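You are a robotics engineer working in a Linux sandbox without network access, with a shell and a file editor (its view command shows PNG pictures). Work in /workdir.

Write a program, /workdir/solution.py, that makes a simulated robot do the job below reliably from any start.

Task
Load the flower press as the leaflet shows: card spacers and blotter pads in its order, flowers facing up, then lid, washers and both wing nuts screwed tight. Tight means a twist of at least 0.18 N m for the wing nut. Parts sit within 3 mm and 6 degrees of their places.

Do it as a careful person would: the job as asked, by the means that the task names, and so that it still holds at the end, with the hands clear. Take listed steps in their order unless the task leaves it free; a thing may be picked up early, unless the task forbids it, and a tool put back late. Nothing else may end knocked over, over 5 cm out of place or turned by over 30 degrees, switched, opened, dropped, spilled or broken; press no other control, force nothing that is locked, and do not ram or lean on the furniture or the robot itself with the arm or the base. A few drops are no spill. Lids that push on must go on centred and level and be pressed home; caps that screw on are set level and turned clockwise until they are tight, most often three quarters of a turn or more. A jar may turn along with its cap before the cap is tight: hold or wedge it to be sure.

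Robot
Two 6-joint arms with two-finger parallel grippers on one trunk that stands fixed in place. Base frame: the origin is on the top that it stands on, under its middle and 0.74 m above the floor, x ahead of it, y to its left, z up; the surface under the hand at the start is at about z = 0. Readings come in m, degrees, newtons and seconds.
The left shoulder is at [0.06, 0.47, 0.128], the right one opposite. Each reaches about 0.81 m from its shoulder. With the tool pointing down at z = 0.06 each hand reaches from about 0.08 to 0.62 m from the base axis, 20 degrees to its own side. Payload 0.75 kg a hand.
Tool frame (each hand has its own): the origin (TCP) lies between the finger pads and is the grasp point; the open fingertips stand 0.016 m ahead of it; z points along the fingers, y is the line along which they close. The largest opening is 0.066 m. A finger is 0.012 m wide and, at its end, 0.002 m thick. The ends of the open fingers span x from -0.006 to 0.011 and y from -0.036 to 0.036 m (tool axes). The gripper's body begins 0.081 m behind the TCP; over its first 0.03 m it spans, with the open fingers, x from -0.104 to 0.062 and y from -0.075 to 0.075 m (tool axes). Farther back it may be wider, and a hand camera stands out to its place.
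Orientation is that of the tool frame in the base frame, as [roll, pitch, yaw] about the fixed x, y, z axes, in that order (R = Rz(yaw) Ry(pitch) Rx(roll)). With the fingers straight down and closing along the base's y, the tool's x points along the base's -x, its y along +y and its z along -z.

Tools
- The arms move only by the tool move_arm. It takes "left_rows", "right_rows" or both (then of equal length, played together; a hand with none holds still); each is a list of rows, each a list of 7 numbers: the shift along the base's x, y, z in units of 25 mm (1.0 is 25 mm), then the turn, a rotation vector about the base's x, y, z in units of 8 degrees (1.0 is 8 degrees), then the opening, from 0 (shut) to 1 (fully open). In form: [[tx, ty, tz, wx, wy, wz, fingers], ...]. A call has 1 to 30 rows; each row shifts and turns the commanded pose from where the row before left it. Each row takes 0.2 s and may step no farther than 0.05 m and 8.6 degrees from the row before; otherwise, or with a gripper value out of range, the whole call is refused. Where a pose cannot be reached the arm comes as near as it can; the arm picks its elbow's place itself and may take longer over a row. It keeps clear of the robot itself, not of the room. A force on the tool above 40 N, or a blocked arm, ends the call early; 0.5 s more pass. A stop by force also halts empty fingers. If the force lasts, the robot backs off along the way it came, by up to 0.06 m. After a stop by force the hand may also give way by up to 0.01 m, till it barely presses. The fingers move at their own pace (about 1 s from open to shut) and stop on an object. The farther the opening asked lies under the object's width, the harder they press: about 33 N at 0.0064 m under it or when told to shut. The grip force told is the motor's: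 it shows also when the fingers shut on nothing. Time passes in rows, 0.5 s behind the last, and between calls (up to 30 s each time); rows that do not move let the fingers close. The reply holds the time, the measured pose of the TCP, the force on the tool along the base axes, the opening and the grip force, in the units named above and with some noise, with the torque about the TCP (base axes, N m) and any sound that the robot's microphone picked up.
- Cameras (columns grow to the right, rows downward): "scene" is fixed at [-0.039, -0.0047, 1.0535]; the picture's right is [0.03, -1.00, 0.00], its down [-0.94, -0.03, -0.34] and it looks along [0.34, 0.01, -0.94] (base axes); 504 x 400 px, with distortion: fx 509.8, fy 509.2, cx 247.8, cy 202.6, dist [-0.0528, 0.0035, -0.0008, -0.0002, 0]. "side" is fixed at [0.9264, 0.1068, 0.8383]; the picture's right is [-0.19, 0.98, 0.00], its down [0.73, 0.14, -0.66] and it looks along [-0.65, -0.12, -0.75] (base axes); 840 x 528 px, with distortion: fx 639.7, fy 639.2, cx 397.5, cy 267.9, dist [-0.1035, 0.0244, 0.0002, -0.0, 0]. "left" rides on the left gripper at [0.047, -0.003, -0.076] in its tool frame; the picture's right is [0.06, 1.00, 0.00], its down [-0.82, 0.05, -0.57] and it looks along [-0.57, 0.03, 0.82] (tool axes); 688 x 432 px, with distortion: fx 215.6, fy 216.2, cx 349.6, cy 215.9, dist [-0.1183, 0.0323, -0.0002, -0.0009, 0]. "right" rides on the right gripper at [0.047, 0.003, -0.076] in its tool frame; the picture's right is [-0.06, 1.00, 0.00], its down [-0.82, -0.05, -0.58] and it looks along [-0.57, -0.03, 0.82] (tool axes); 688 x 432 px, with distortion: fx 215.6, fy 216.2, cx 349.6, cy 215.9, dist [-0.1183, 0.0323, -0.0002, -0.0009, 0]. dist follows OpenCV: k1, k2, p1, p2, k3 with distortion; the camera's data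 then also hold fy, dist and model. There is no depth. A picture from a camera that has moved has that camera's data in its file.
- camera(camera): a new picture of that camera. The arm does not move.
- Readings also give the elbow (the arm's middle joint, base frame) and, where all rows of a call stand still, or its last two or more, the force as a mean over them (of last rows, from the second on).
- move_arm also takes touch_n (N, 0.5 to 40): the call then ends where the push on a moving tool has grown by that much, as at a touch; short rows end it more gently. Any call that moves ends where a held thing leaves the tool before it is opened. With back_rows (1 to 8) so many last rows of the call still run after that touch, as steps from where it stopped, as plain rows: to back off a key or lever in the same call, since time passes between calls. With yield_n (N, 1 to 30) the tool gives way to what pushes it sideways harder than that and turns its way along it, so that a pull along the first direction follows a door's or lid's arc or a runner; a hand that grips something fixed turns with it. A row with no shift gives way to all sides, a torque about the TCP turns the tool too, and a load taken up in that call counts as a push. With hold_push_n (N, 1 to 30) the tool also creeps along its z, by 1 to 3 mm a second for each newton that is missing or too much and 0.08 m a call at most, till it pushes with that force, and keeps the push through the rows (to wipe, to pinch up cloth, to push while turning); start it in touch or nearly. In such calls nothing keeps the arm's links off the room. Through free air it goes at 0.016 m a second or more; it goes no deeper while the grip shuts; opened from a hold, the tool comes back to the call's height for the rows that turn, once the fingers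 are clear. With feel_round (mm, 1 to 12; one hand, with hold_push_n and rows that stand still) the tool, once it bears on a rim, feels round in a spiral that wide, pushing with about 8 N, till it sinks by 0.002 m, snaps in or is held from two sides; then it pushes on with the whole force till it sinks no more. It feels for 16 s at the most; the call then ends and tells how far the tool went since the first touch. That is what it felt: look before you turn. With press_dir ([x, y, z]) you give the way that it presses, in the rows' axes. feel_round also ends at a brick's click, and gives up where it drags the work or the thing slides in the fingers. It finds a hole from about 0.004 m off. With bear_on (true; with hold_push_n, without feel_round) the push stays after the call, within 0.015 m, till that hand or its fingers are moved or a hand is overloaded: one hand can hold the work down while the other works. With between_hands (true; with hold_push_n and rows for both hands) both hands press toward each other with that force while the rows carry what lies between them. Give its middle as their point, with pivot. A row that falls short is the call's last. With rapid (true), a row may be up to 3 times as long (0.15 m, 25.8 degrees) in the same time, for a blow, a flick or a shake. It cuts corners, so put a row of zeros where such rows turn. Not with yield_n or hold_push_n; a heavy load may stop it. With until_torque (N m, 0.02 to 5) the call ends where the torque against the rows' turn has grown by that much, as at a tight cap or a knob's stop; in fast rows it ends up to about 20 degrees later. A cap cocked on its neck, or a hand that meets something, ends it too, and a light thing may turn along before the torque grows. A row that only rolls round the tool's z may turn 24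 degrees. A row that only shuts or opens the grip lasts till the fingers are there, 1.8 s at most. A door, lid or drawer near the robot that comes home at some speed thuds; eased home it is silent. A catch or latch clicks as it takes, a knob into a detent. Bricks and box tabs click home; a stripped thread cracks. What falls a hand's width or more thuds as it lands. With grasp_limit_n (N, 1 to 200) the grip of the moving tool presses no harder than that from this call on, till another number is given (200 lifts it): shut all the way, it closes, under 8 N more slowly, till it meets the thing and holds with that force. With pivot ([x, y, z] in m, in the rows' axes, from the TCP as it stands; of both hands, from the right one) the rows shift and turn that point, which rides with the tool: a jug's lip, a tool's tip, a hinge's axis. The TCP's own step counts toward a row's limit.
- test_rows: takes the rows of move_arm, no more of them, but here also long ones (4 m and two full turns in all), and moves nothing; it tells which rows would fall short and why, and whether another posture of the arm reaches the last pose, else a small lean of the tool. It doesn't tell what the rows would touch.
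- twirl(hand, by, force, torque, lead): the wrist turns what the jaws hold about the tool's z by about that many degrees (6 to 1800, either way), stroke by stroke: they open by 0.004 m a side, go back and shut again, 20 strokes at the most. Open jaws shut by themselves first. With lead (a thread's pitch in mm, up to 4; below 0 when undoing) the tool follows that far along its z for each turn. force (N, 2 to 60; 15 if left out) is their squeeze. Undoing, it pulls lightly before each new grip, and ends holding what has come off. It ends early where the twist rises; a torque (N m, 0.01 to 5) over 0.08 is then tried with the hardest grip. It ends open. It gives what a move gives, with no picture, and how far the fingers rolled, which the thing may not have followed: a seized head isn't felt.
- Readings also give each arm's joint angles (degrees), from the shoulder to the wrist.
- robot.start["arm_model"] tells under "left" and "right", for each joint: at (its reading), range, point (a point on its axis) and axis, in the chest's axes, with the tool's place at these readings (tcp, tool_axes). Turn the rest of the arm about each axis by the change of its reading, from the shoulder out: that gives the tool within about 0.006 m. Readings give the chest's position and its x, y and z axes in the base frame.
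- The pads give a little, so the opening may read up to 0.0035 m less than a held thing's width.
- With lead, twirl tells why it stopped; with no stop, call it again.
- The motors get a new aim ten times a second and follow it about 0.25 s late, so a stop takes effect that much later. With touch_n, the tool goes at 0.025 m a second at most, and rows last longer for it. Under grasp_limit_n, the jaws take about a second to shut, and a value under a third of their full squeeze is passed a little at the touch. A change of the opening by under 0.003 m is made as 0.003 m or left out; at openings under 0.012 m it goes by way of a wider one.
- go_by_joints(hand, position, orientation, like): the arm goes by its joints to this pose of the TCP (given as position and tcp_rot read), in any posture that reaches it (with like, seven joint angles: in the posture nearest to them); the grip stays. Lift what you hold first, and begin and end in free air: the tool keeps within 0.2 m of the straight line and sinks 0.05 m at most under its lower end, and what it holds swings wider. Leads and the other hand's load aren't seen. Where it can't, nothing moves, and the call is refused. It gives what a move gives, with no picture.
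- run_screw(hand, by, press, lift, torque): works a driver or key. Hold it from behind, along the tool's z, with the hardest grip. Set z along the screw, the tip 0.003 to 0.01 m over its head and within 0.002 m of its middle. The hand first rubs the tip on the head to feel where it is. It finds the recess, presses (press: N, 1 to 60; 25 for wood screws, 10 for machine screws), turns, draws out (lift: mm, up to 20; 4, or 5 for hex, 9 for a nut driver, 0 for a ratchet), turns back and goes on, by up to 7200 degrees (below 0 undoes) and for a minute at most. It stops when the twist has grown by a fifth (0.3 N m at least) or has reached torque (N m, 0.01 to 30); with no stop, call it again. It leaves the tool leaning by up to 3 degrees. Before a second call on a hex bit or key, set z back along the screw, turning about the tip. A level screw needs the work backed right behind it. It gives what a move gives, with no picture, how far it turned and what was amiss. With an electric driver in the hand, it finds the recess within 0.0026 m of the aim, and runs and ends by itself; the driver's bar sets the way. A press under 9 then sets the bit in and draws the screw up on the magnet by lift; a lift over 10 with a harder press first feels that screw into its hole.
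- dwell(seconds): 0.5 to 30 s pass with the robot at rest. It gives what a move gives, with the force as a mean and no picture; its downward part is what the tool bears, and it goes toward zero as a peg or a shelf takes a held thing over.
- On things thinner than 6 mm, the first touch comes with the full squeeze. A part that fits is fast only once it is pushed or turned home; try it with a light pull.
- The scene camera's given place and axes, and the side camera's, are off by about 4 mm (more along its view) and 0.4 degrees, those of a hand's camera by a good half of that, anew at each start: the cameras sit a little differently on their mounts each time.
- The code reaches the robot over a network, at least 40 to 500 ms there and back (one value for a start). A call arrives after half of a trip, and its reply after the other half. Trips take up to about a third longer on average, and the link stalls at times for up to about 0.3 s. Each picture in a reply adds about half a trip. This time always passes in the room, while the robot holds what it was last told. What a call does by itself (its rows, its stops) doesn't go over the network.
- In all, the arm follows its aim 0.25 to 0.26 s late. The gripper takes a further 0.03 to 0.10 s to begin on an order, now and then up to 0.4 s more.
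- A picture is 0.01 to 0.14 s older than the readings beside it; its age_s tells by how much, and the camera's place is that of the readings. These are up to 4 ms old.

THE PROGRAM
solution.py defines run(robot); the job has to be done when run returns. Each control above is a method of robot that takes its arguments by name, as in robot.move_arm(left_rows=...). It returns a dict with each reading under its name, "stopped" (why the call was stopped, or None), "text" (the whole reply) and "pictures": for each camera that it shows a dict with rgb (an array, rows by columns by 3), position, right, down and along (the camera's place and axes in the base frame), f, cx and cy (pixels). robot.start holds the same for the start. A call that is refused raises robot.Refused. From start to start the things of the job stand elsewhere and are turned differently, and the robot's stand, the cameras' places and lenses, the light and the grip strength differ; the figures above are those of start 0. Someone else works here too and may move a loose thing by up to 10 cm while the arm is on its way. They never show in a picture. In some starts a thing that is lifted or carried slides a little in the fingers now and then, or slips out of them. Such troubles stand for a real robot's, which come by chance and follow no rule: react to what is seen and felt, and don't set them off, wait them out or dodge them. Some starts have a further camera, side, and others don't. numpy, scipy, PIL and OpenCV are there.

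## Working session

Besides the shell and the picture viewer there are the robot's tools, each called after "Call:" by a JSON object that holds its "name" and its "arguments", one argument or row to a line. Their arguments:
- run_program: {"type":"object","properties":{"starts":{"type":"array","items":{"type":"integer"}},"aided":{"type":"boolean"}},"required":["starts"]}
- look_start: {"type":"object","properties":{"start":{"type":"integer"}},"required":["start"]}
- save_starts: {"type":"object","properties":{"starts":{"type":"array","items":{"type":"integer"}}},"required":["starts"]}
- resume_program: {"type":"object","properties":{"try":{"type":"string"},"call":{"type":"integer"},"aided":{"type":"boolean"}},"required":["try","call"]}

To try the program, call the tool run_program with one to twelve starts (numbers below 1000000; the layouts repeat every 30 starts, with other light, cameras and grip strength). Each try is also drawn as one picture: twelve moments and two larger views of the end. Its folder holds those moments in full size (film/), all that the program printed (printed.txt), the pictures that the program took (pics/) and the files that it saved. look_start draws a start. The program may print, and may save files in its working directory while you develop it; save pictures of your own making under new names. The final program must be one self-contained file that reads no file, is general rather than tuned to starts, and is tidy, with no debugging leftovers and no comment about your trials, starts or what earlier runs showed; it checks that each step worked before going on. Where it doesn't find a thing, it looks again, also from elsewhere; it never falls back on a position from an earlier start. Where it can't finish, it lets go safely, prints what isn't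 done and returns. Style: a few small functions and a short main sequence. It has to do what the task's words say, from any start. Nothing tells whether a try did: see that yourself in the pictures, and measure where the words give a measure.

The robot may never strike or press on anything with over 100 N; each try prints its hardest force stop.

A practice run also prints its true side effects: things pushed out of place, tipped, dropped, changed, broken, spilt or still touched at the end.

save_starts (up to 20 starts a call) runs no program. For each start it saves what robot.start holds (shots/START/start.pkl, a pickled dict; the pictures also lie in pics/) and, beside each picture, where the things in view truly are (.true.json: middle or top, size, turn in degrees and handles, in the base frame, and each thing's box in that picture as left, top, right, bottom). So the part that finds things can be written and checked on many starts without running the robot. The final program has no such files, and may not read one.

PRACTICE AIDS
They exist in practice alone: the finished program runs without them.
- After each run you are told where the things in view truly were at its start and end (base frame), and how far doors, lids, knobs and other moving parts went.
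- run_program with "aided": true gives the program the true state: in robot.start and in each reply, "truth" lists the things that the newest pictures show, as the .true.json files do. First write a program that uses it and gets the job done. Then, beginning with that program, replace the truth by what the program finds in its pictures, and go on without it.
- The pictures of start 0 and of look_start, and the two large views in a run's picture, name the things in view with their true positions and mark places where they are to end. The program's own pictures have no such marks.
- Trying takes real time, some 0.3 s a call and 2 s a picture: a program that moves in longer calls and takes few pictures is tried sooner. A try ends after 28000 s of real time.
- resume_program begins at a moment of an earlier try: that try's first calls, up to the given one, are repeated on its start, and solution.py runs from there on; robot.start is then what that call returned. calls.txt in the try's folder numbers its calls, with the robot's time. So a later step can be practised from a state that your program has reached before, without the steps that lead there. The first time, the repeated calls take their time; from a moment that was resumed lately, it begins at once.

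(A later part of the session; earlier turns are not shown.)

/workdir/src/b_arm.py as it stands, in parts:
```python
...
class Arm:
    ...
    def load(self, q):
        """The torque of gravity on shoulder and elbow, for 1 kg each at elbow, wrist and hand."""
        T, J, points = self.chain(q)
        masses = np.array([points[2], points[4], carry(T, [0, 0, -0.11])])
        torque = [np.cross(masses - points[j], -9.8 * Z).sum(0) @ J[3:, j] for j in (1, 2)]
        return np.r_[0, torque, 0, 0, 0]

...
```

Call:
{"name": "run_program", "arguments": {
  "starts": [41010,41014,41015,41016,41018,41030,41034,41011,41013,41021,41022,41029],
  "aided": false
}}

```text
start 41010: the program ran to its end; ended at 1219 s after 655 calls; force stops 0; side effects: none; picture: runs/035_start41010/film.png
truly, at the start (base frame, m): card spacer middle [0.342, 0.285, 0.022], turned -90.0 degrees; blotter pad middle [0.419, -0.295, 0.022], turned -90.0 degrees; card spacer middle [0.265, -0.295, 0.022], turned -90.0 degrees; blotter pad middle [0.265, 0.285, 0.022], turned -90.0 degrees; card spacer middle [0.496, 0.285, 0.022], turned -90.0 degrees; blotter pad middle [0.42, -0.005, 0.022], turned -90.0 degrees; card spacer middle [0.342, -0.295, 0.022], turned -90.0 degrees; blotter pad middle [0.419, 0.285, 0.022], turned -90.0 degrees; card spacer middle [0.496, -0.295, 0.022], turned -90.0 degrees; press lid middle [0.498, -0.005, 0.025], turned -90.0 degrees; nylon washer middle [0.41, 0.142, 0.022], turned -90.0 degrees; nylon washer middle [0.41, -0.152, 0.022], turned -90.0 degrees; wing nut middle [0.205, 0.136, 0.006], turned 159.0 degrees; wing nut middle [0.212, 0.001, 0.005], turned -90.0 degrees; press base middle [0.33, -0.005, 0.049], turned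 -90.0 degrees; flower press board middle [0.38, -0.005, 0.01], turned -90.0 degrees
truly, at the end (base frame, m): card spacer middle [0.33, -0.006, 0.044], turned -90.0 degrees; blotter pad middle [0.329, -0.003, 0.032], turned -90.0 degrees; card spacer middle [0.33, -0.004, 0.052], turned -91.0 degrees; blotter pad middle [0.331, -0.005, 0.04], turned -91.0 degrees; card spacer middle [0.33, -0.005, 0.06], turned -90.0 degrees; blotter pad middle [0.329, -0.005, 0.048], turned -90.0 degrees; card spacer middle [0.331, -0.004, 0.036], turned -91.0 degrees; blotter pad middle [0.331, -0.004, 0.056], turned -91.0 degrees; card spacer middle [0.33, -0.003, 0.028], turned -90.0 degrees; press lid middle [0.33, -0.003, 0.067], turned -90.0 degrees; nylon washer middle [0.33, 0.066, 0.074], turned -90.0 degrees; nylon washer middle [0.329, -0.074, 0.074], turned -88.0 degrees; wing nut middle [0.331, 0.066, 0.085], turned -42.0 degrees; wing nut middle [0.329, -0.074, 0.085], turned 77.0 degrees; press base middle [0.33, -0.004, 0.049], turned -91.0 degrees; flower press board middle [0.38, -0.005, 0.01], turned -90.0 degrees
The right wing nut is tight at about 0.33 N m.
The left wing nut is tight at about 0.38 N m.
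The press is loaded and screwed tight.

start 41014: the program ran to its end; ended at 1370 s after 789 calls; force stops 0; side effects: none; picture: runs/035_start41014/film.png
truly, at the start (base frame, m): card spacer middle [0.342, 0.235, 0.022], turned -90.0 degrees; blotter pad middle [0.419, -0.345, 0.022], turned -90.0 degrees; card spacer middle [0.265, -0.345, 0.022], turned -90.0 degrees; blotter pad middle [0.265, 0.235, 0.022], turned -90.0 degrees; card spacer middle [0.496, 0.235, 0.022], turned -90.0 degrees; blotter pad middle [0.42, -0.055, 0.022], turned -90.0 degrees; card spacer middle [0.342, -0.345, 0.022], turned -90.0 degrees; blotter pad middle [0.419, 0.235, 0.022], turned -90.0 degrees; card spacer middle [0.496, -0.345, 0.022], turned -90.0 degrees; press lid middle [0.498, -0.055, 0.025], turned -90.0 degrees; nylon washer middle [0.41, 0.092, 0.022], turned -90.0 degrees; nylon washer middle [0.41, -0.202, 0.022], turned -90.0 degrees; wing nut middle [0.333, -0.217, 0.017], turned -170.0 degrees; wing nut middle [0.201, -0.011, 0.006], turned 42.0 degrees; press base middle [0.33, -0.055, 0.049], turned -90.0 degrees; flower press board middle [0.38, -0.055, 0.01], turned -90.0 degrees
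truly, at the end (base frame, m): card spacer middle [0.329, -0.056, 0.06], turned -91.0 degrees; blotter pad middle [0.331, -0.055, 0.032], turned -90.0 degrees; card spacer middle [0.331, -0.055, 0.028], turned -90.0 degrees; blotter pad middle [0.33, -0.055, 0.04], turned -90.0 degrees; card spacer middle [0.33, -0.055, 0.044], turned -91.0 degrees; blotter pad middle [0.33, -0.055, 0.048], turned -91.0 degrees; card spacer middle [0.331, -0.055, 0.036], turned -90.0 degrees; blotter pad middle [0.33, -0.056, 0.056], turned -91.0 degrees; card spacer middle [0.33, -0.055, 0.052], turned -91.0 degrees; press lid middle [0.331, -0.056, 0.067], turned -91.0 degrees; nylon washer middle [0.331, 0.015, 0.074], turned -92.0 degrees; nylon washer middle [0.33, -0.124, 0.074], turned -92.0 degrees; wing nut middle [0.33, -0.125, 0.085], turned -118.0 degrees; wing nut middle [0.331, 0.015, 0.085], turned -53.0 degrees; press base middle [0.33, -0.055, 0.049], turned -91.0 degrees; flower press board middle [0.38, -0.055, 0.01], turned -90.0 degrees
The left wing nut is tight at about 0.35 N m.
The right wing nut is tight at about 0.29 N m.
The press is loaded and screwed tight.

start 41015: the program ran to its end; ended at 1535 s after 739 calls; force stops 0; side effects: none; picture: runs/035_start41015/film.png
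truly, at the start (base frame, m): card spacer middle [0.342, 0.235, 0.022], turned -90.0 degrees; blotter pad middle [0.419, -0.345, 0.022], turned -90.0 degrees; card spacer middle [0.265, -0.345, 0.022], turned -90.0 degrees; blotter pad middle [0.265, 0.235, 0.022], turned -90.0 degrees; card spacer middle [0.496, 0.235, 0.022], turned -90.0 degrees; blotter pad middle [0.42, -0.055, 0.022], turned -90.0 degrees; card spacer middle [0.342, -0.345, 0.022], turned -90.0 degrees; blotter pad middle [0.419, 0.235, 0.022], turned -90.0 degrees; card spacer middle [0.496, -0.345, 0.022], turned -90.0 degrees; press lid middle [0.498, -0.055, 0.025], turned -90.0 degrees; nylon washer middle [0.41, 0.092, 0.022], turned -90.0 degrees; nylon washer middle [0.41, -0.202, 0.022], turned -90.0 degrees; wing nut middle [0.259, -0.044, 0.017], turned 111.0 degrees; wing nut middle [0.213, -0.213, 0.008], turned 14.0 degrees; press base middle [0.33, -0.055, 0.049], turned -90.0 degrees; flower press board middle [0.38, -0.055, 0.01], turned -90.0 degrees
truly, at the end (base frame, m): card spacer middle [0.33, -0.056, 0.06], turned -90.0 degrees; blotter pad middle [0.329, -0.056, 0.032], turned -90.0 degrees; card spacer middle [0.329, -0.054, 0.028], turned -91.0 degrees; blotter pad middle [0.33, -0.056, 0.04], turned -90.0 degrees; card spacer middle [0.331, -0.056, 0.044], turned -90.0 degrees; blotter pad middle [0.33, -0.056, 0.048], turned -90.0 degrees; card spacer middle [0.329, -0.056, 0.036], turned -90.0 degrees; blotter pad middle [0.331, -0.056, 0.056], turned -90.0 degrees; card spacer middle [0.33, -0.056, 0.052], turned -90.0 degrees; press lid middle [0.33, -0.056, 0.067], turned -90.0 degrees; nylon washer middle [0.33, 0.014, 0.074], turned -93.0 degrees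; nylon washer middle [0.329, -0.125, 0.074], turned -95.0 degrees; wing nut middle [0.331, 0.014, 0.085], turned -156.0 degrees; wing nut middle [0.33, -0.126, 0.085], turned -129.0 degrees; press base middle [0.33, -0.056, 0.049], turned -91.0 degrees; flower press board middle [0.38, -0.055, 0.01], turned -90.0 degrees
The left wing nut is tight at about 0.30 N m.
The right wing nut is tight at about 0.35 N m.
The press is loaded and screwed tight.

start 41016: the program ran to its end; ended at 1392 s after 721 calls; force stops 0; side effects: none; picture: runs/035_start41016/film.png
truly, at the start (base frame, m): card spacer middle [0.342, 0.235, 0.022], turned -90.0 degrees; blotter pad middle [0.419, -0.345, 0.022], turned -90.0 degrees; card spacer middle [0.265, -0.345, 0.022], turned -90.0 degrees; blotter pad middle [0.265, 0.235, 0.022], turned -90.0 degrees; card spacer middle [0.496, 0.235, 0.022], turned -90.0 degrees; blotter pad middle [0.42, -0.055, 0.022], turned -90.0 degrees; card spacer middle [0.342, -0.345, 0.022], turned -90.0 degrees; blotter pad middle [0.419, 0.235, 0.022], turned -90.0 degrees; card spacer middle [0.496, -0.345, 0.022], turned -90.0 degrees; press lid middle [0.498, -0.055, 0.025], turned -90.0 degrees; nylon washer middle [0.41, 0.092, 0.022], turned -90.0 degrees; nylon washer middle [0.41, -0.202, 0.022], turned -90.0 degrees; wing nut middle [0.26, -0.161, 0.017], turned 80.0 degrees; wing nut middle [0.215, -0.061, 0.005], turned 90.0 degrees; press base middle [0.33, -0.055, 0.049], turned -90.0 degrees; flower press board middle [0.38, -0.055, 0.01], turned -90.0 degrees
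truly, at the end (base frame, m): card spacer middle [0.331, -0.055, 0.044], turned -91.0 degrees; blotter pad middle [0.33, -0.055, 0.032], turned -91.0 degrees; card spacer middle [0.331, -0.055, 0.036], turned -91.0 degrees; blotter pad middle [0.331, -0.055, 0.04], turned -91.0 degrees; card spacer middle [0.33, -0.056, 0.06], turned -90.0 degrees; blotter pad middle [0.33, -0.054, 0.048], turned -90.0 degrees; card spacer middle [0.331, -0.054, 0.028], turned -90.0 degrees; blotter pad middle [0.33, -0.055, 0.056], turned -90.0 degrees; card spacer middle [0.331, -0.054, 0.052], turned -90.0 degrees; press lid middle [0.33, -0.055, 0.067], turned -90.0 degrees; nylon washer middle [0.33, 0.015, 0.074], turned -90.0 degrees; nylon washer middle [0.33, -0.125, 0.074], turned -97.0 degrees; wing nut middle [0.331, 0.015, 0.085], turned -44.0 degrees; wing nut middle [0.329, -0.125, 0.085], turned -130.0 degrees; press base middle [0.33, -0.055, 0.049], turned -91.0 degrees; flower press board middle [0.38, -0.055, 0.01], turned -90.0 degrees
The left wing nut is tight at about 0.34 N m.
The right wing nut is tight at about 0.40 N m.
The press is loaded and screwed tight.

start 41018: the program ran to its end; ended at 1134 s after 655 calls; force stops 0; side effects: none; picture: runs/035_start41018/film.png
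truly, at the start (base frame, m): card spacer middle [0.342, 0.235, 0.022], turned -90.0 degrees; blotter pad middle [0.419, -0.345, 0.022], turned -90.0 degrees; card spacer middle [0.265, -0.345, 0.022], turned -90.0 degrees; blotter pad middle [0.265, 0.235, 0.022], turned -90.0 degrees; card spacer middle [0.496, 0.235, 0.022], turned -90.0 degrees; blotter pad middle [0.42, -0.055, 0.022], turned -90.0 degrees; card spacer middle [0.342, -0.345, 0.022], turned -90.0 degrees; blotter pad middle [0.419, 0.235, 0.022], turned -90.0 degrees; card spacer middle [0.496, -0.345, 0.022], turned -90.0 degrees; press lid middle [0.498, -0.055, 0.025], turned -90.0 degrees; nylon washer middle [0.41, 0.092, 0.022], turned -90.0 degrees; nylon washer middle [0.41, -0.202, 0.022], turned -90.0 degrees; wing nut middle [0.235, 0.01, 0.017], turned 112.0 degrees; wing nut middle [0.202, -0.327, 0.006], turned -63.0 degrees; press base middle [0.33, -0.055, 0.049], turned -90.0 degrees; flower press board middle [0.38, -0.055, 0.01], turned -90.0 degrees
truly, at the end (base frame, m): card spacer middle [0.331, -0.055, 0.044], turned -91.0 degrees; blotter pad middle [0.329, -0.055, 0.032], turned -90.0 degrees; card spacer middle [0.331, -0.055, 0.052], turned -91.0 degrees; blotter pad middle [0.331, -0.055, 0.04], turned -91.0 degrees; card spacer middle [0.331, -0.054, 0.06], turned -90.0 degrees; blotter pad middle [0.331, -0.053, 0.048], turned -90.0 degrees; card spacer middle [0.33, -0.055, 0.036], turned -90.0 degrees; blotter pad middle [0.331, -0.055, 0.056], turned -91.0 degrees; card spacer middle [0.331, -0.054, 0.028], turned -90.0 degrees; press lid middle [0.331, -0.054, 0.067], turned -90.0 degrees; nylon washer middle [0.331, 0.015, 0.074], turned -90.0 degrees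; nylon washer middle [0.33, -0.124, 0.074], turned -92.0 degrees; wing nut middle [0.331, 0.016, 0.085], turned 136.0 degrees; wing nut middle [0.329, -0.124, 0.085], turned -128.0 degrees; press base middle [0.33, -0.054, 0.049], turned -91.0 degrees; flower press board middle [0.38, -0.055, 0.01], turned -90.0 degrees
The left wing nut is tight at about 0.35 N m.
The right wing nut is tight at about 0.36 N m.
The press is loaded and screwed tight.

start 41030: the program ran to its end; ended at 1152 s after 647 calls; force stops 0; side effects: none; picture: runs/035_start41030/film.png
truly, at the start (base frame, m): card spacer middle [0.342, 0.335, 0.022], turned -90.0 degrees; blotter pad middle [0.419, -0.245, 0.022], turned -90.0 degrees; card spacer middle [0.265, -0.245, 0.022], turned -90.0 degrees; blotter pad middle [0.265, 0.335, 0.022], turned -90.0 degrees; card spacer middle [0.496, 0.335, 0.022], turned -90.0 degrees; blotter pad middle [0.42, 0.045, 0.022], turned -90.0 degrees; card spacer middle [0.342, -0.245, 0.022], turned -90.0 degrees; blotter pad middle [0.419, 0.335, 0.022], turned -90.0 degrees; card spacer middle [0.496, -0.245, 0.022], turned -90.0 degrees; press lid middle [0.498, 0.045, 0.025], turned -90.0 degrees; nylon washer middle [0.41, 0.192, 0.022], turned -90.0 degrees; nylon washer middle [0.41, -0.102, 0.022], turned -90.0 degrees; wing nut middle [0.207, 0.298, 0.005], turned 144.0 degrees; wing nut middle [0.251, -0.129, 0.017], turned -104.0 degrees; press base middle [0.33, 0.045, 0.049], turned -90.0 degrees; flower press board middle [0.38, 0.045, 0.01], turned -90.0 degrees
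truly, at the end (base frame, m): card spacer middle [0.33, 0.046, 0.052], turned -90.0 degrees; blotter pad middle [0.33, 0.046, 0.032], turned -91.0 degrees; card spacer middle [0.33, 0.046, 0.028], turned -91.0 degrees; blotter pad middle [0.331, 0.047, 0.04], turned -91.0 degrees; card spacer middle [0.33, 0.045, 0.044], turned -91.0 degrees; blotter pad middle [0.331, 0.045, 0.048], turned -91.0 degrees; card spacer middle [0.329, 0.046, 0.036], turned -90.0 degrees; blotter pad middle [0.33, 0.044, 0.056], turned -90.0 degrees; card spacer middle [0.331, 0.044, 0.06], turned -90.0 degrees; press lid middle [0.331, 0.045, 0.067], turned -90.0 degrees; nylon washer middle [0.33, 0.115, 0.074], turned -94.0 degrees; nylon washer middle [0.329, -0.024, 0.074], turned -91.0 degrees; wing nut middle [0.331, 0.116, 0.085], turned 141.0 degrees; wing nut middle [0.329, -0.024, 0.085], turned -107.0 degrees; press base middle [0.33, 0.046, 0.049], turned -91.0 degrees; flower press board middle [0.38, 0.045, 0.01], turned -90.0 degrees
The right wing nut is tight at about 0.39 N m.
The left wing nut is tight at about 0.35 N m.
The press is loaded and screwed tight.

start 41034: the program ran to its end; ended at 1091 s after 626 calls; force stops 0; side effects: none; picture: runs/035_start41034/film.png
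truly, at the start (base frame, m): card spacer middle [0.342, 0.235, 0.022], turned -90.0 degrees; blotter pad middle [0.419, -0.345, 0.022], turned -90.0 degrees; card spacer middle [0.265, -0.345, 0.022], turned -90.0 degrees; blotter pad middle [0.265, 0.235, 0.022], turned -90.0 degrees; card spacer middle [0.496, 0.235, 0.022], turned -90.0 degrees; blotter pad middle [0.42, -0.055, 0.022], turned -90.0 degrees; card spacer middle [0.342, -0.345, 0.022], turned -90.0 degrees; blotter pad middle [0.419, 0.235, 0.022], turned -90.0 degrees; card spacer middle [0.496, -0.345, 0.022], turned -90.0 degrees; press lid middle [0.498, -0.055, 0.025], turned -90.0 degrees; nylon washer middle [0.41, 0.092, 0.022], turned -90.0 degrees; nylon washer middle [0.41, -0.202, 0.022], turned -90.0 degrees; wing nut middle [0.272, -0.175, 0.017], turned -121.0 degrees; wing nut middle [0.17, -0.358, 0.006], turned 136.0 degrees; press base middle [0.33, -0.055, 0.049], turned -90.0 degrees; flower press board middle [0.38, -0.055, 0.01], turned -90.0 degrees
truly, at the end (base frame, m): card spacer middle [0.331, -0.055, 0.044], turned -91.0 degrees; blotter pad middle [0.33, -0.055, 0.032], turned -91.0 degrees; card spacer middle [0.329, -0.055, 0.052], turned -91.0 degrees; blotter pad middle [0.33, -0.055, 0.04], turned -91.0 degrees; card spacer middle [0.329, -0.056, 0.06], turned -91.0 degrees; blotter pad middle [0.331, -0.055, 0.048], turned -91.0 degrees; card spacer middle [0.331, -0.055, 0.036], turned -91.0 degrees; blotter pad middle [0.329, -0.056, 0.056], turned -91.0 degrees; card spacer middle [0.331, -0.055, 0.028], turned -91.0 degrees; press lid middle [0.331, -0.055, 0.067], turned -91.0 degrees; nylon washer middle [0.331, 0.014, 0.074], turned -86.0 degrees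; nylon washer middle [0.329, -0.125, 0.074], turned -97.0 degrees; wing nut middle [0.331, 0.015, 0.085], turned 129.0 degrees; wing nut middle [0.329, -0.125, 0.085], turned -178.0 degrees; press base middle [0.33, -0.055, 0.049], turned -91.0 degrees; flower press board middle [0.38, -0.055, 0.01], turned -90.0 degrees
The left wing nut is tight at about 0.39 N m.
The right wing nut is tight at about 0.37 N m.
The press is loaded and screwed tight.

start 41011: the program ran to its end; ended at 1122 s after 640 calls; force stops 0; side effects: none; picture: runs/035_start41011/film.png
truly, at the start (base frame, m): card spacer middle [0.342, 0.235, 0.022], turned -90.0 degrees; blotter pad middle [0.419, -0.345, 0.022], turned -90.0 degrees; card spacer middle [0.265, -0.345, 0.022], turned -90.0 degrees; blotter pad middle [0.265, 0.235, 0.022], turned -90.0 degrees; card spacer middle [0.496, 0.235, 0.022], turned -90.0 degrees; blotter pad middle [0.42, -0.055, 0.022], turned -90.0 degrees; card spacer middle [0.342, -0.345, 0.022], turned -90.0 degrees; blotter pad middle [0.419, 0.235, 0.022], turned -90.0 degrees; card spacer middle [0.496, -0.345, 0.022], turned -90.0 degrees; press lid middle [0.498, -0.055, 0.025], turned -90.0 degrees; nylon washer middle [0.41, 0.092, 0.022], turned -90.0 degrees; nylon washer middle [0.41, -0.202, 0.022], turned -90.0 degrees; wing nut middle [0.196, -0.129, 0.006], turned -163.0 degrees; wing nut middle [0.244, -0.075, 0.017], turned 98.0 degrees; press base middle [0.33, -0.055, 0.049], turned -90.0 degrees; flower press board middle [0.38, -0.055, 0.01], turned -90.0 degrees
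truly, at the end (base frame, m): card spacer middle [0.331, -0.055, 0.044], turned -91.0 degrees; blotter pad middle [0.331, -0.054, 0.032], turned -91.0 degrees; card spacer middle [0.33, -0.056, 0.052], turned -91.0 degrees; blotter pad middle [0.33, -0.055, 0.04], turned -91.0 degrees; card spacer middle [0.331, -0.055, 0.06], turned -91.0 degrees; blotter pad middle [0.33, -0.056, 0.048], turned -91.0 degrees; card spacer middle [0.331, -0.055, 0.036], turned -91.0 degrees; blotter pad middle [0.331, -0.055, 0.056], turned -91.0 degrees; card spacer middle [0.331, -0.054, 0.028], turned -91.0 degrees; press lid middle [0.329, -0.055, 0.067], turned -91.0 degrees; nylon washer middle [0.33, 0.015, 0.074], turned -89.0 degrees; nylon washer middle [0.329, -0.124, 0.074], turned -89.0 degrees; wing nut middle [0.329, -0.125, 0.085], turned -106.0 degrees; wing nut middle [0.331, 0.015, 0.085], turned 135.0 degrees; press base middle [0.33, -0.055, 0.049], turned -91.0 degrees; flower press board middle [0.38, -0.055, 0.01], turned -90.0 degrees
The left wing nut is tight at about 0.33 N m.
The right wing nut is tight at about 0.31 N m.
The press is loaded and screwed tight.

start 41013: the program ran to its end; ended at 1082 s after 634 calls; force stops 0; side effects: none; picture: runs/035_start41013/film.png
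truly, at the start (base frame, m): card spacer middle [0.342, 0.235, 0.022], turned -90.0 degrees; blotter pad middle [0.419, -0.345, 0.022], turned -90.0 degrees; card spacer middle [0.265, -0.345, 0.022], turned -90.0 degrees; blotter pad middle [0.265, 0.235, 0.022], turned -90.0 degrees; card spacer middle [0.496, 0.235, 0.022], turned -90.0 degrees; blotter pad middle [0.42, -0.055, 0.022], turned -90.0 degrees; card spacer middle [0.342, -0.345, 0.022], turned -90.0 degrees; blotter pad middle [0.419, 0.235, 0.022], turned -90.0 degrees; card spacer middle [0.496, -0.345, 0.022], turned -90.0 degrees; press lid middle [0.498, -0.055, 0.025], turned -90.0 degrees; nylon washer middle [0.41, 0.092, 0.022], turned -90.0 degrees; nylon washer middle [0.41, -0.202, 0.022], turned -90.0 degrees; wing nut middle [0.253, 0.055, 0.017], turned -61.0 degrees; wing nut middle [0.204, 0.055, 0.006], turned 87.0 degrees; press base middle [0.33, -0.055, 0.049], turned -90.0 degrees; flower press board middle [0.38, -0.055, 0.01], turned -90.0 degrees
truly, at the end (base frame, m): card spacer middle [0.329, -0.056, 0.06], turned -91.0 degrees; blotter pad middle [0.329, -0.053, 0.032], turned -91.0 degrees; card spacer middle [0.331, -0.053, 0.036], turned -91.0 degrees; blotter pad middle [0.33, -0.055, 0.04], turned -91.0 degrees; card spacer middle [0.331, -0.055, 0.044], turned -91.0 degrees; blotter pad middle [0.33, -0.054, 0.048], turned -91.0 degrees; card spacer middle [0.329, -0.055, 0.052], turned -91.0 degrees; blotter pad middle [0.33, -0.056, 0.056], turned -91.0 degrees; card spacer middle [0.33, -0.053, 0.028], turned -90.0 degrees; press lid middle [0.33, -0.054, 0.067], turned -91.0 degrees; nylon washer middle [0.331, 0.015, 0.074], turned -89.0 degrees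; nylon washer middle [0.329, -0.124, 0.074], turned -90.0 degrees; wing nut middle [0.331, 0.016, 0.085], turned 127.0 degrees; wing nut middle [0.329, -0.124, 0.085], turned 60.0 degrees; press base middle [0.33, -0.054, 0.049], turned -91.0 degrees; flower press board middle [0.38, -0.055, 0.01], turned -90.0 degrees
The right wing nut is tight at about 0.34 N m.
The left wing nut is tight at about 0.32 N m.
The press is loaded and screwed tight.

start 41021: the program ran to its end; ended at 1146 s after 670 calls; force stops 0; side effects: none; picture: runs/035_start41021/film.png
truly, at the start (base frame, m): card spacer middle [0.342, 0.285, 0.022], turned -90.0 degrees; blotter pad middle [0.419, -0.295, 0.022], turned -90.0 degrees; card spacer middle [0.265, -0.295, 0.022], turned -90.0 degrees; blotter pad middle [0.265, 0.285, 0.022], turned -90.0 degrees; card spacer middle [0.496, 0.285, 0.022], turned -90.0 degrees; blotter pad middle [0.42, -0.005, 0.022], turned -90.0 degrees; card spacer middle [0.342, -0.295, 0.022], turned -90.0 degrees; blotter pad middle [0.419, 0.285, 0.022], turned -90.0 degrees; card spacer middle [0.496, -0.295, 0.022], turned -90.0 degrees; press lid middle [0.498, -0.005, 0.025], turned -90.0 degrees; nylon washer middle [0.41, 0.142, 0.022], turned -90.0 degrees; nylon washer middle [0.41, -0.152, 0.022], turned -90.0 degrees; wing nut middle [0.184, -0.053, 0.006], turned 176.0 degrees; wing nut middle [0.176, 0.067, 0.006], turned 157.0 degrees; press base middle [0.33, -0.005, 0.049], turned -90.0 degrees; flower press board middle [0.38, -0.005, 0.01], turned -90.0 degrees
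truly, at the end (base frame, m): card spacer middle [0.329, -0.005, 0.06], turned -90.0 degrees; blotter pad middle [0.33, -0.003, 0.032], turned -90.0 degrees; card spacer middle [0.331, -0.004, 0.036], turned -90.0 degrees; blotter pad middle [0.331, -0.006, 0.04], turned -90.0 degrees; card spacer middle [0.329, -0.006, 0.044], turned -90.0 degrees; blotter pad middle [0.329, -0.004, 0.048], turned -91.0 degrees; card spacer middle [0.331, -0.003, 0.028], turned -90.0 degrees; blotter pad middle [0.329, -0.006, 0.056], turned -91.0 degrees; card spacer middle [0.33, -0.003, 0.052], turned -91.0 degrees; press lid middle [0.329, -0.004, 0.067], turned -91.0 degrees; nylon washer middle [0.33, 0.065, 0.074], turned -94.0 degrees; nylon washer middle [0.329, -0.074, 0.074], turned -91.0 degrees; wing nut middle [0.329, -0.074, 0.085], turned -107.0 degrees; wing nut middle [0.331, 0.066, 0.085], turned -48.0 degrees; press base middle [0.33, -0.004, 0.049], turned -91.0 degrees; flower press board middle [0.38, -0.005, 0.01], turned -90.0 degrees
The right wing nut is tight at about 0.32 N m.
The left wing nut is tight at about 0.34 N m.
The press is loaded and screwed tight.

start 41022: the program ran to its end; ended at 1233 s after 692 calls; force stops 0; side effects: none; picture: runs/035_start41022/film.png
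truly, at the start (base frame, m): card spacer middle [0.342, 0.235, 0.022], turned -90.0 degrees; blotter pad middle [0.419, -0.345, 0.022], turned -90.0 degrees; card spacer middle [0.265, -0.345, 0.022], turned -90.0 degrees; blotter pad middle [0.265, 0.235, 0.022], turned -90.0 degrees; card spacer middle [0.496, 0.235, 0.022], turned -90.0 degrees; blotter pad middle [0.42, -0.055, 0.022], turned -90.0 degrees; card spacer middle [0.342, -0.345, 0.022], turned -90.0 degrees; blotter pad middle [0.419, 0.235, 0.022], turned -90.0 degrees; card spacer middle [0.496, -0.345, 0.022], turned -90.0 degrees; press lid middle [0.498, -0.055, 0.025], turned -90.0 degrees; nylon washer middle [0.41, 0.092, 0.022], turned -90.0 degrees; nylon washer middle [0.41, -0.202, 0.022], turned -90.0 degrees; wing nut middle [0.209, 0.082, 0.006], turned 78.0 degrees; wing nut middle [0.204, -0.047, 0.006], turned -78.0 degrees; press base middle [0.33, -0.055, 0.049], turned -90.0 degrees; flower press board middle [0.38, -0.055, 0.01], turned -90.0 degrees
truly, at the end (base frame, m): card spacer middle [0.33, -0.055, 0.06], turned -91.0 degrees; blotter pad middle [0.33, -0.054, 0.032], turned -90.0 degrees; card spacer middle [0.331, -0.055, 0.028], turned -90.0 degrees; blotter pad middle [0.331, -0.055, 0.04], turned -91.0 degrees; card spacer middle [0.331, -0.055, 0.044], turned -91.0 degrees; blotter pad middle [0.331, -0.055, 0.048], turned -91.0 degrees; card spacer middle [0.331, -0.056, 0.036], turned -91.0 degrees; blotter pad middle [0.331, -0.056, 0.056], turned -91.0 degrees; card spacer middle [0.331, -0.053, 0.052], turned -91.0 degrees; press lid middle [0.331, -0.054, 0.067], turned -91.0 degrees; nylon washer middle [0.331, 0.016, 0.074], turned -87.0 degrees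; nylon washer middle [0.33, -0.124, 0.074], turned -92.0 degrees; wing nut middle [0.331, 0.016, 0.085], turned 130.0 degrees; wing nut middle [0.329, -0.124, 0.085], turned -107.0 degrees; press base middle [0.33, -0.054, 0.049], turned -91.0 degrees; flower press board middle [0.38, -0.055, 0.01], turned -90.0 degrees
The right wing nut is tight at about 0.30 N m.
The left wing nut is tight at about 0.33 N m.
The press is loaded and screwed tight.

start 41029: the program ran to its end; ended at 1214 s after 624 calls; force stops 0; side effects: none; picture: runs/035_start41029/film.png
truly, at the start (base frame, m): card spacer middle [0.342, 0.235, 0.022], turned -90.0 degrees; blotter pad middle [0.419, -0.345, 0.022], turned -90.0 degrees; card spacer middle [0.265, -0.345, 0.022], turned -90.0 degrees; blotter pad middle [0.265, 0.235, 0.022], turned -90.0 degrees; card spacer middle [0.496, 0.235, 0.022], turned -90.0 degrees; blotter pad middle [0.42, -0.055, 0.022], turned -90.0 degrees; card spacer middle [0.342, -0.345, 0.022], turned -90.0 degrees; blotter pad middle [0.419, 0.235, 0.022], turned -90.0 degrees; card spacer middle [0.496, -0.345, 0.022], turned -90.0 degrees; press lid middle [0.498, -0.055, 0.025], turned -90.0 degrees; nylon washer middle [0.41, 0.092, 0.022], turned -90.0 degrees; nylon washer middle [0.41, -0.202, 0.022], turned -90.0 degrees; wing nut middle [0.186, 0.021, 0.006], turned 1.0 degrees; wing nut middle [0.175, -0.277, 0.006], turned -128.0 degrees; press base middle [0.33, -0.055, 0.049], turned -90.0 degrees; flower press board middle [0.38, -0.055, 0.01], turned -90.0 degrees
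truly, at the end (base frame, m): card spacer middle [0.33, -0.055, 0.06], turned -90.0 degrees; blotter pad middle [0.331, -0.055, 0.032], turned -91.0 degrees; card spacer middle [0.331, -0.055, 0.028], turned -91.0 degrees; blotter pad middle [0.33, -0.053, 0.04], turned -91.0 degrees; card spacer middle [0.33, -0.056, 0.044], turned -91.0 degrees; blotter pad middle [0.329, -0.053, 0.048], turned -91.0 degrees; card spacer middle [0.329, -0.055, 0.036], turned -91.0 degrees; blotter pad middle [0.33, -0.054, 0.056], turned -91.0 degrees; card spacer middle [0.329, -0.053, 0.052], turned -91.0 degrees; press lid middle [0.33, -0.055, 0.067], turned -90.0 degrees; nylon washer middle [0.33, 0.016, 0.074], turned -96.0 degrees; nylon washer middle [0.329, -0.124, 0.074], turned -103.0 degrees; wing nut middle [0.331, 0.016, 0.085], turned -52.0 degrees; wing nut middle [0.329, -0.124, 0.085], turned -125.0 degrees; press base middle [0.33, -0.054, 0.049], turned -91.0 degrees; flower press board middle [0.38, -0.055, 0.01], turned -90.0 degrees
The left wing nut is tight at about 0.34 N m.
The right wing nut is tight at about 0.37 N m.
The press is loaded and screwed tight.
```

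```bash
cd /workdir && cp solution.py final_v1.py && ls runs/035_start41015 runs/035_start41015/pics | head -30; ls runs/035_start41015/pics | tail -12; sed -n 500,640p runs/035_start41015/calls.txt | awk '{printf "%s:%s:%s ", $1,$2,substr($4,1,3)}'; echo; sed -n 540,626p runs/035_start41034/calls.txt | awk '{printf "%s:%s:%s ", $1,$2,substr($4,1,3)}'
```

```text
runs/035_start41015:
calls.txt
film
film.png
pics
printed.txt
solution.py

runs/035_start41015/pics:
000_left.json
000_left.png
000_right.json
000_right.png
000_scene.json
000_scene.png
000_side.json
000_side.png
008_left.json
008_left.png
012_left.json
012_left.png
016_left.json
016_left.png
020_left.json
020_left.png
024_left.json
024_left.png
028_left.json
028_left.png
032_left.json
742_right.json
742_right.png
748_right.json
748_right.png
753_right.json
753_right.png
756_right.json
756_right.png
798_right.json
798_right.png
801_right.json
801_right.png
500:910.7:dwe 501:911.2:cam 502:916.5:mov 503:918.0:dwe 504:918.4:cam 505:921.4:mov 506:922.9:dwe 507:923.3:cam 508:927.2:mov 509:928.6:mov 510:930.1:mov 511:932.2:mov 512:933.6:dwe 513:935.4:mov 514:936.8:dwe 515:937.3:cam 516:940.5:mov 517:941.9:dwe 518:942.4:cam 519:944.7:mov 520:946.1:dwe 521:946.6:cam 522:950.1:mov 523:953.3:mov 524:956.4:mov 525:959.6:mov 526:962.0:mov 527:965.1:mov 528:966.6:dwe 529:968.0:dwe 530:968.5:cam 531:974.4:mov 532:976.1:mov 533:982.8:mov 534:984.2:dwe 535:984.7:cam 536:989.6:mov 537:991.1:dwe 538:991.6:cam 539:998.0:mov 540:999.4:mov 541:1000.8:mov 542:1002.1:mov 543:1005.4:mov 544:1009.4:mov 545:1014.2:mov 546:1017.7:mov 547:1022.5:mov 548:1026.0:mov 549:1031.4:mov 550:1035.3:mov 551:1040.1:mov 552:1043.6:mov 553:1048.8:mov 554:1052.3:mov 555:1057.1:mov 556:1060.6:mov 557:1065.8:mov 558:1069.7:mov 559:1074.5:mov 560:1078.4:mov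 561:1083.2:mov 562:1087.1:mov 563:1091.9:mov 564:1096.0:mov 565:1101.2:mov 566:1105.1:mov 567:1110.0:mov 568:1111.8:mov 569:1113.5:mov 570:1115.3:mov 571:1117.0:mov 572:1118.8:mov 573:1120.7:mov 574:1123.0:mov 575:1124.4:mov 576:1125.9:mov 577:1127.1:go_ 578:1132.1:mov 579:1133.5:dwe 580:1134.0:cam 581:1139.6:mov 582:1141.0:dwe 583:1141.4:cam 584:1145.7:mov 585:1148.9:mov 586:1150.3:dwe 587:1150.8:cam 588:1153.9:mov 589:1155.3:dwe 590:1155.8:cam 591:1162.1:mov 592:1163.6:dwe 593:1164.0:cam 594:1167.1:mov 595:1168.5:dwe 596:1169.0:cam 597:1172.3:mov 598:1173.9:mov 599:1175.3:mov 600:1176.7:dwe 601:1178.7:mov 602:1180.2:mov 603:1182.8:mov 604:1189.6:mov 605:1191.0:dwe 606:1191.5:cam 607:1193.8:mov 608:1195.2:dwe 609:1195.7:cam 610:1203.8:mov 611:1205.9:mov 612:1207.4:dwe 613:1207.8:cam 614:1211.2:mov 615:1212.6:dwe 616:1213.0:cam 617:1216.3:mov 618:1217.7:mov 619:1219.3:mov 620:1220.7:dwe 621:1226.3:mov 622:1227.9:mov 623:1230.5:mov 624:1238.1:mov 625:1240.6:mov 626:1242.1:dwe 627:1242.5:cam 628:1244.8:mov 629:1246.2:dwe 630:1246.7:cam 631:1250.9:mov 632:1252.3:dwe 633:1252.8:cam 634:1255.4:mov 635:1256.9:dwe 636:1257.3:cam 637:1260.2:mov 638:1261.6:mov 639:1263.1:mov 640:1265.2:mov 
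540:879.4:dwe 541:879.5:cam 542:881.5:mov 543:882.6:dwe 544:882.7:cam 545:890.9:mov 546:894.1:mov 547:895.2:dwe 548:895.3:cam 549:898.2:mov 550:899.3:dwe 551:899.4:cam 552:902.6:mov 553:903.9:mov 554:905.6:mov 555:906.7:dwe 556:908.1:mov 557:909.2:dwe 558:909.4:cam 559:915.3:mov 560:916.4:dwe 561:916.5:cam 562:918.3:mov 563:919.4:dwe 564:919.5:cam 565:922.6:mov 566:925.5:mov 567:928.3:mov 568:930.1:mov 569:933.0:mov 570:935.8:mov 571:936.9:dwe 572:937.0:cam 573:942.5:mov 574:943.7:mov 575:950.0:mov 576:951.1:dwe 577:951.2:cam 578:955.6:mov 579:956.9:dwe 580:957.0:cam 581:963.1:mov 582:964.2:mov 583:965.2:mov 584:966.2:mov 585:969.0:mov 586:972.7:mov 587:977.1:mov 588:980.7:mov 589:985.1:mov 590:988.3:mov 591:992.7:mov 592:996.0:mov 593:1000.8:mov 594:1004.4:mov 595:1008.8:mov 596:1012.4:mov 597:1017.2:mov 598:1021.0:mov 599:1025.4:mov 600:1029.0:mov 601:1033.4:mov 602:1037.0:mov 603:1041.4:mov 604:1045.1:mov 605:1049.5:mov 606:1053.1:mov 607:1056.3:mov 608:1058.3:mov 609:1059.7:mov 610:1061.7:mov 611:1063.1:mov 612:1065.2:mov 613:1066.6:mov 614:1068.6:mov 615:1069.6:mov 616:1070.8:mov 617:1071.7:go_ 618:1074.7:mov 619:1075.8:dwe 620:1075.9:cam 621:1080.4:mov 622:1081.5:dwe 623:1081.6:cam 624:1083.0:mov 625:1089.8:mov 626:1091.2:mov 
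```

View /workdir/runs/035_start41015/film.png

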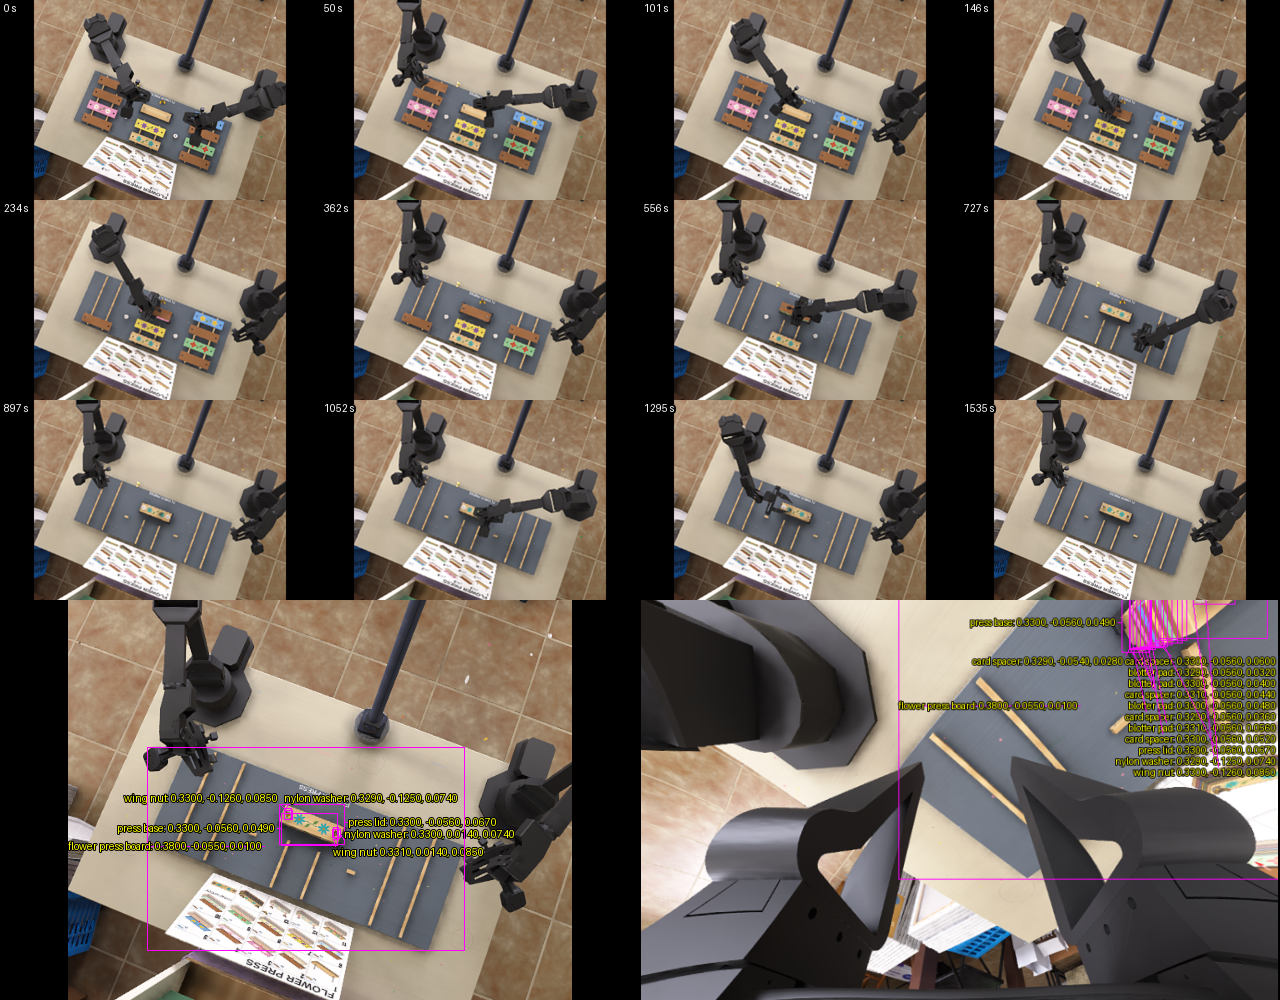

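```bash
cd /workdir && ls dev && cat > an/slips.py <<'E'
import pickle, glob, re, numpy as np
for run in sorted(glob.glob('runs/0[23]*_*')):
    try: L=open(run+'/log.txt').read().splitlines(); C=pickle.load(open(run+'/calls.pkl','rb'))[0]
    except Exception: continue
    n0=int(re.match(r'\[(\d+)',L[0])[1]) if L and L[0].startswith('[') else 0
    last=None
    for l in L:
        m=re.match(r'\[(\d+) (\d+)\] gripped (\w+)',l)
        if m: last=(int(m[1]),int(m[2]),m[3])
        m=re.match(r'\[(\d+) (\d+)\] SETBACK .*(left the tool|lost its hold)',l)
        if m and last:
            k=int(m[1])-n0-1
            side='left' if 'left hand' in l else 'right'
            r=C[k][2]
            print(run[5:],last[2],'calls after grip',int(m[1])-last[0],'secs',int(m[2])-last[1],np.round(r[side+'_position'],3),r[side+'_width'],l.split(') ',1)[-1][:40], 'thud' if 'thud' in r['text'] else '')
E
python3 an/slips.py
```

```text
common.py
full.py
full2.py
t1.py
t2.py
t3.py
t4.py
t5.py
t6.py
t7.py
t8.py
t9.py
t_pinch.py
t_zone.py
tnuts.py
tre.py
tre1.py
020_start14 washer calls after grip 7 secs 9 [0.281 0.128 0.111] 0.0209 the left hand has lost its hold 
020_start14 washer calls after grip 4 secs 5 [0.278 0.15  0.114] 0.0209 the left hand has lost its hold 
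020_start14 washer calls after grip 7 secs 9 [0.283 0.128 0.112] 0.0205 the left hand has lost its hold 
020_start14 nut calls after grip 54 secs 153 [ 0.281 -0.014  0.102] 0.02 stopped in row 4 (right hand): the held  
020_start14 nut calls after grip 80 secs 195 [ 0.279 -0.02   0.099] 0.0216 stopped in row 4 (right hand): the held  
020_start17 washer calls after grip 4 secs 5 [ 0.279 -0.154  0.106] 0.021 the right hand has lost its hold 
020_start27 card calls after grip 2 secs 4 [0.289 0.286 0.026] 0.047 stopped in row 7 (left hand): the held t 
020_start27 nut calls after grip 1 secs 2 [ 0.165 -0.267  0.018] 0.0326 stopped in row 5 (right hand): the held  
020_start27 nut calls after grip 51 secs 159 [ 0.287 -0.086  0.096] 0.0205 stopped in row 4 (right hand): the held  
020_start27 nut calls after grip 71 secs 194 [ 0.286 -0.087  0.098] 0.0218 stopped in row 5 (right hand): the held  
020_start27 nut calls after grip 90 secs 226 [ 0.285 -0.088  0.1  ] 0.0195 stopped in row 4 (right hand): the held  
020_start3 blue calls after grip 4 secs 6 [ 0.275 -0.03   0.106] 0.0469 the left hand has lost its hold 
020_start3 washer calls after grip 7 secs 10 [ 0.331 -0.135  0.106] 0.0208 the right hand has lost its hold 
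020_start4 lid calls after grip 2 secs 4 [ 0.499 -0.059  0.028] 0.0469 stopped in row 5 (right hand): the held  
020_start4 washer calls after grip 4 secs 6 [ 0.332 -0.029  0.112] 0.0202 the right hand has lost its hold 
020_start4 washer calls after grip 7 secs 11 [0.334 0.    0.112] 0.0194 the right hand has lost its hold 
020_start4 washer calls after grip 4 secs 6 [ 0.33  -0.027  0.115] 0.0198 the right hand has lost its hold 
020_start4 washer calls after grip 4 secs 5 [ 0.333 -0.028  0.114] 0.0205 the right hand has lost its hold 
020_start4 washer calls after grip 7 secs 10 [ 0.336 -0.     0.113] 0.0205 the right hand has lost its hold 
020_start5 nut calls after grip 1 secs 2 [ 0.264 -0.041  0.028] 0.0329 stopped in row 5 (right hand): the held  
020_start9 washer calls after grip 4 secs 6 [ 0.332 -0.156  0.11 ] 0.0206 the right hand has lost its hold 
021_start11 nut calls after grip 4 secs 8 [0.235 0.06  0.144] 0.0 stopped in row 12 (left hand): the held  thudTraceback (most recent call last):
  File "/workdir/an/slips.py", line 15, in <module>
    print(run[5:],last[2],'calls after grip',int(m[1])-last[0],'secs',int(m[2])-last[1],np.round(r[side+'_position'],3),r[side+'_width'],l.split(') ',1)[-1][:40], 'thud' if 'thud' in r['text'] else '')
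                                                                                                 ~^^^^^^^^^^^^^^^^^^
KeyError: 'left_position'
```

```bash
cd /workdir && sed -i "s/r=C\[k\]\[2\]/r=next(c[2] for c in C[k::-1] if 'left_position' in c[2])/; s#runs/0\[23\]\*_\*#runs/0[23][0-9]_*#" an/slips.py && sed -i "s/for run in sorted(glob.glob('runs\/0\[23\]\[0-9\]_\*')):/for run in [r for r in sorted(glob.glob('runs\/0[23][0-9]_*')) if r[5:8]>'020']:/" an/slips.py && python3 an/slips.py | cut -c1-140
```

```text
021_start11 nut calls after grip 4 secs 8 [0.235 0.06  0.144] 0.0 stopped in row 12 (left hand): the held  thud
021_start14 card calls after grip 4 secs 6 [0.221 0.072 0.113] 0.0469 the left hand has lost its hold 
021_start17 card calls after grip 2 secs 4 [0.257 0.098 0.124] 0.0 stopped in row 8 (left hand): the held t 
021_start17 nut calls after grip 1 secs 2 [0.138 0.208 0.123] 0.0 stopped in row 9 (left hand): the held t 
021_start8 card calls after grip 4 secs 7 [ 0.272 -0.068  0.112] 0.0468 the right hand has lost its hold 
021_start8 card calls after grip 4 secs 7 [ 0.269 -0.071  0.113] 0.0468 the right hand has lost its hold 
021_start8 card calls after grip 4 secs 6 [ 0.271 -0.069  0.114] 0.0468 the right hand has lost its hold 
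021_start8 card calls after grip 4 secs 6 [ 0.269 -0.07   0.115] 0.0468 the right hand has lost its hold 
025_start15 nut calls after grip 1 secs 3 [0.186 0.112 0.125] 0.0 [153 282] SETBACK the left hand has lost 
025_start2 nut calls after grip 3 secs 4 [ 0.285 -0.082  0.123] 0.0328 [134 250] SETBACK the right hand has los 
025_start21 nut calls after grip 7 secs 10 [0.183 0.267 0.14 ] 0.0322 [128 282] SETBACK the left hand has lost 
025_start25 nut calls after grip 3 secs 3 [ 0.151 -0.057  0.124] 0.0083 [63 116] SETBACK the right hand has lost 
025_start25 nut calls after grip 1 secs 3 [0.132 0.257 0.127] 0.0022 [119 225] SETBACK the left hand has lost 
025_start4 nut calls after grip 3 secs 3 [ 0.176 -0.136  0.125] 0.0086 [93 180] SETBACK the right hand has lost 
025_start4 nut calls after grip 4 secs 10 [ 0.214 -0.1    0.129] 0.0 [120 235] SETBACK stopped in row 24 (rig thud
025_start6 nut calls after grip 1 secs 2 [ 0.165 -0.117  0.091] 0.0 [91 174] SETBACK stopped in row 5 (right 
025_start7 nut calls after grip 3 secs 4 [0.204 0.293 0.127] 0.0086 [75 141] SETBACK the left hand has lost  
026_start225 card calls after grip 2 secs 4 [ 0.307 -0.213  0.124] 0.0 stopped in row 8 (right hand): the held  thud
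026_start225 card calls after grip 7 secs 12 [ 0.328 -0.054  0.106] 0.0469 the right hand has lost its hold 
026_start225 card calls after grip 7 secs 12 [ 0.328 -0.054  0.107] 0.0469 the right hand has lost its hold 
026_start225 card calls after grip 7 secs 12 [ 0.328 -0.06   0.103] 0.0469 the right hand has lost its hold 
026_start225 card calls after grip 7 secs 12 [ 0.327 -0.053  0.106] 0.0469 the right hand has lost its hold 
026_start225 card calls after grip 7 secs 12 [ 0.329 -0.053  0.106] 0.0469 the right hand has lost its hold 
026_start225 card calls after grip 7 secs 12 [ 0.328 -0.05   0.105] 0.0469 the right hand has lost its hold 
026_start225 card calls after grip 7 secs 12 [ 0.329 -0.054  0.107] 0.0469 the right hand has lost its hold 
026_start232 card calls after grip 2 secs 4 [ 0.27  -0.136  0.128] 0.0 stopped in row 10 (right hand): the held 
028_start258 card calls after grip 2 secs 3 [0.314 0.134 0.128] 0.0 stopped in row 7 (left hand): the held t 
028_start258 yellow calls after grip 2 secs 4 [ 0.405 -0.054  0.124] 0.0 stopped in row 4 (right hand): the held  
030_start225 lid calls after grip 2 secs 4 [ 0.426 -0.059  0.122] 0.0 stopped in row 7 (right hand): the held  
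030_start225 nut calls after grip 4 secs 8 [ 0.27  -0.112  0.151] 0.0 stopped in row 13 (right hand): the held thud
030_start226 nut calls after grip 1 secs 2 [0.144 0.11  0.107] 0.0 stopped in row 6 (left hand): the held t 
030_start235 card calls after grip 2 secs 2 [ 0.444 -0.244  0.056] 0.0 stopped in row 1 (right hand): the held  
030_start235 nut calls after grip 1 secs 2 [ 0.162 -0.056  0.098] 0.0 stopped in row 5 (right hand): the held  
033_start302 pink calls after grip 2 secs 4 [ 0.381 -0.268  0.123] 0.0013 stopped in row 6 (right hand): the held  
033_start317 card calls after grip 2 secs 4 [0.245 0.055 0.123] 0.0 stopped in row 10 (left hand): the held  
033_start317 nut calls after grip 4 secs 8 [ 0.204 -0.157  0.145] 0.0 stopped in row 8 (right hand): the held  thud
034_start337 nut calls after grip 4 secs 11 [0.336 0.001 0.178] 0.0073 stopped in row 28 (right hand): the held thud
034_start339 card calls after grip 2 secs 3 [ 0.335 -0.322  0.122] 0.0 stopped in row 4 (right hand): the held  
034_start358 card calls after grip 2 secs 4 [ 0.265 -0.267  0.128] 0.0 stopped in row 6 (right hand): the held  
034_start358 nut calls after grip 1 secs 2 [0.156 0.072 0.083] 0.0 stopped in row 4 (left hand): the held t 
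```

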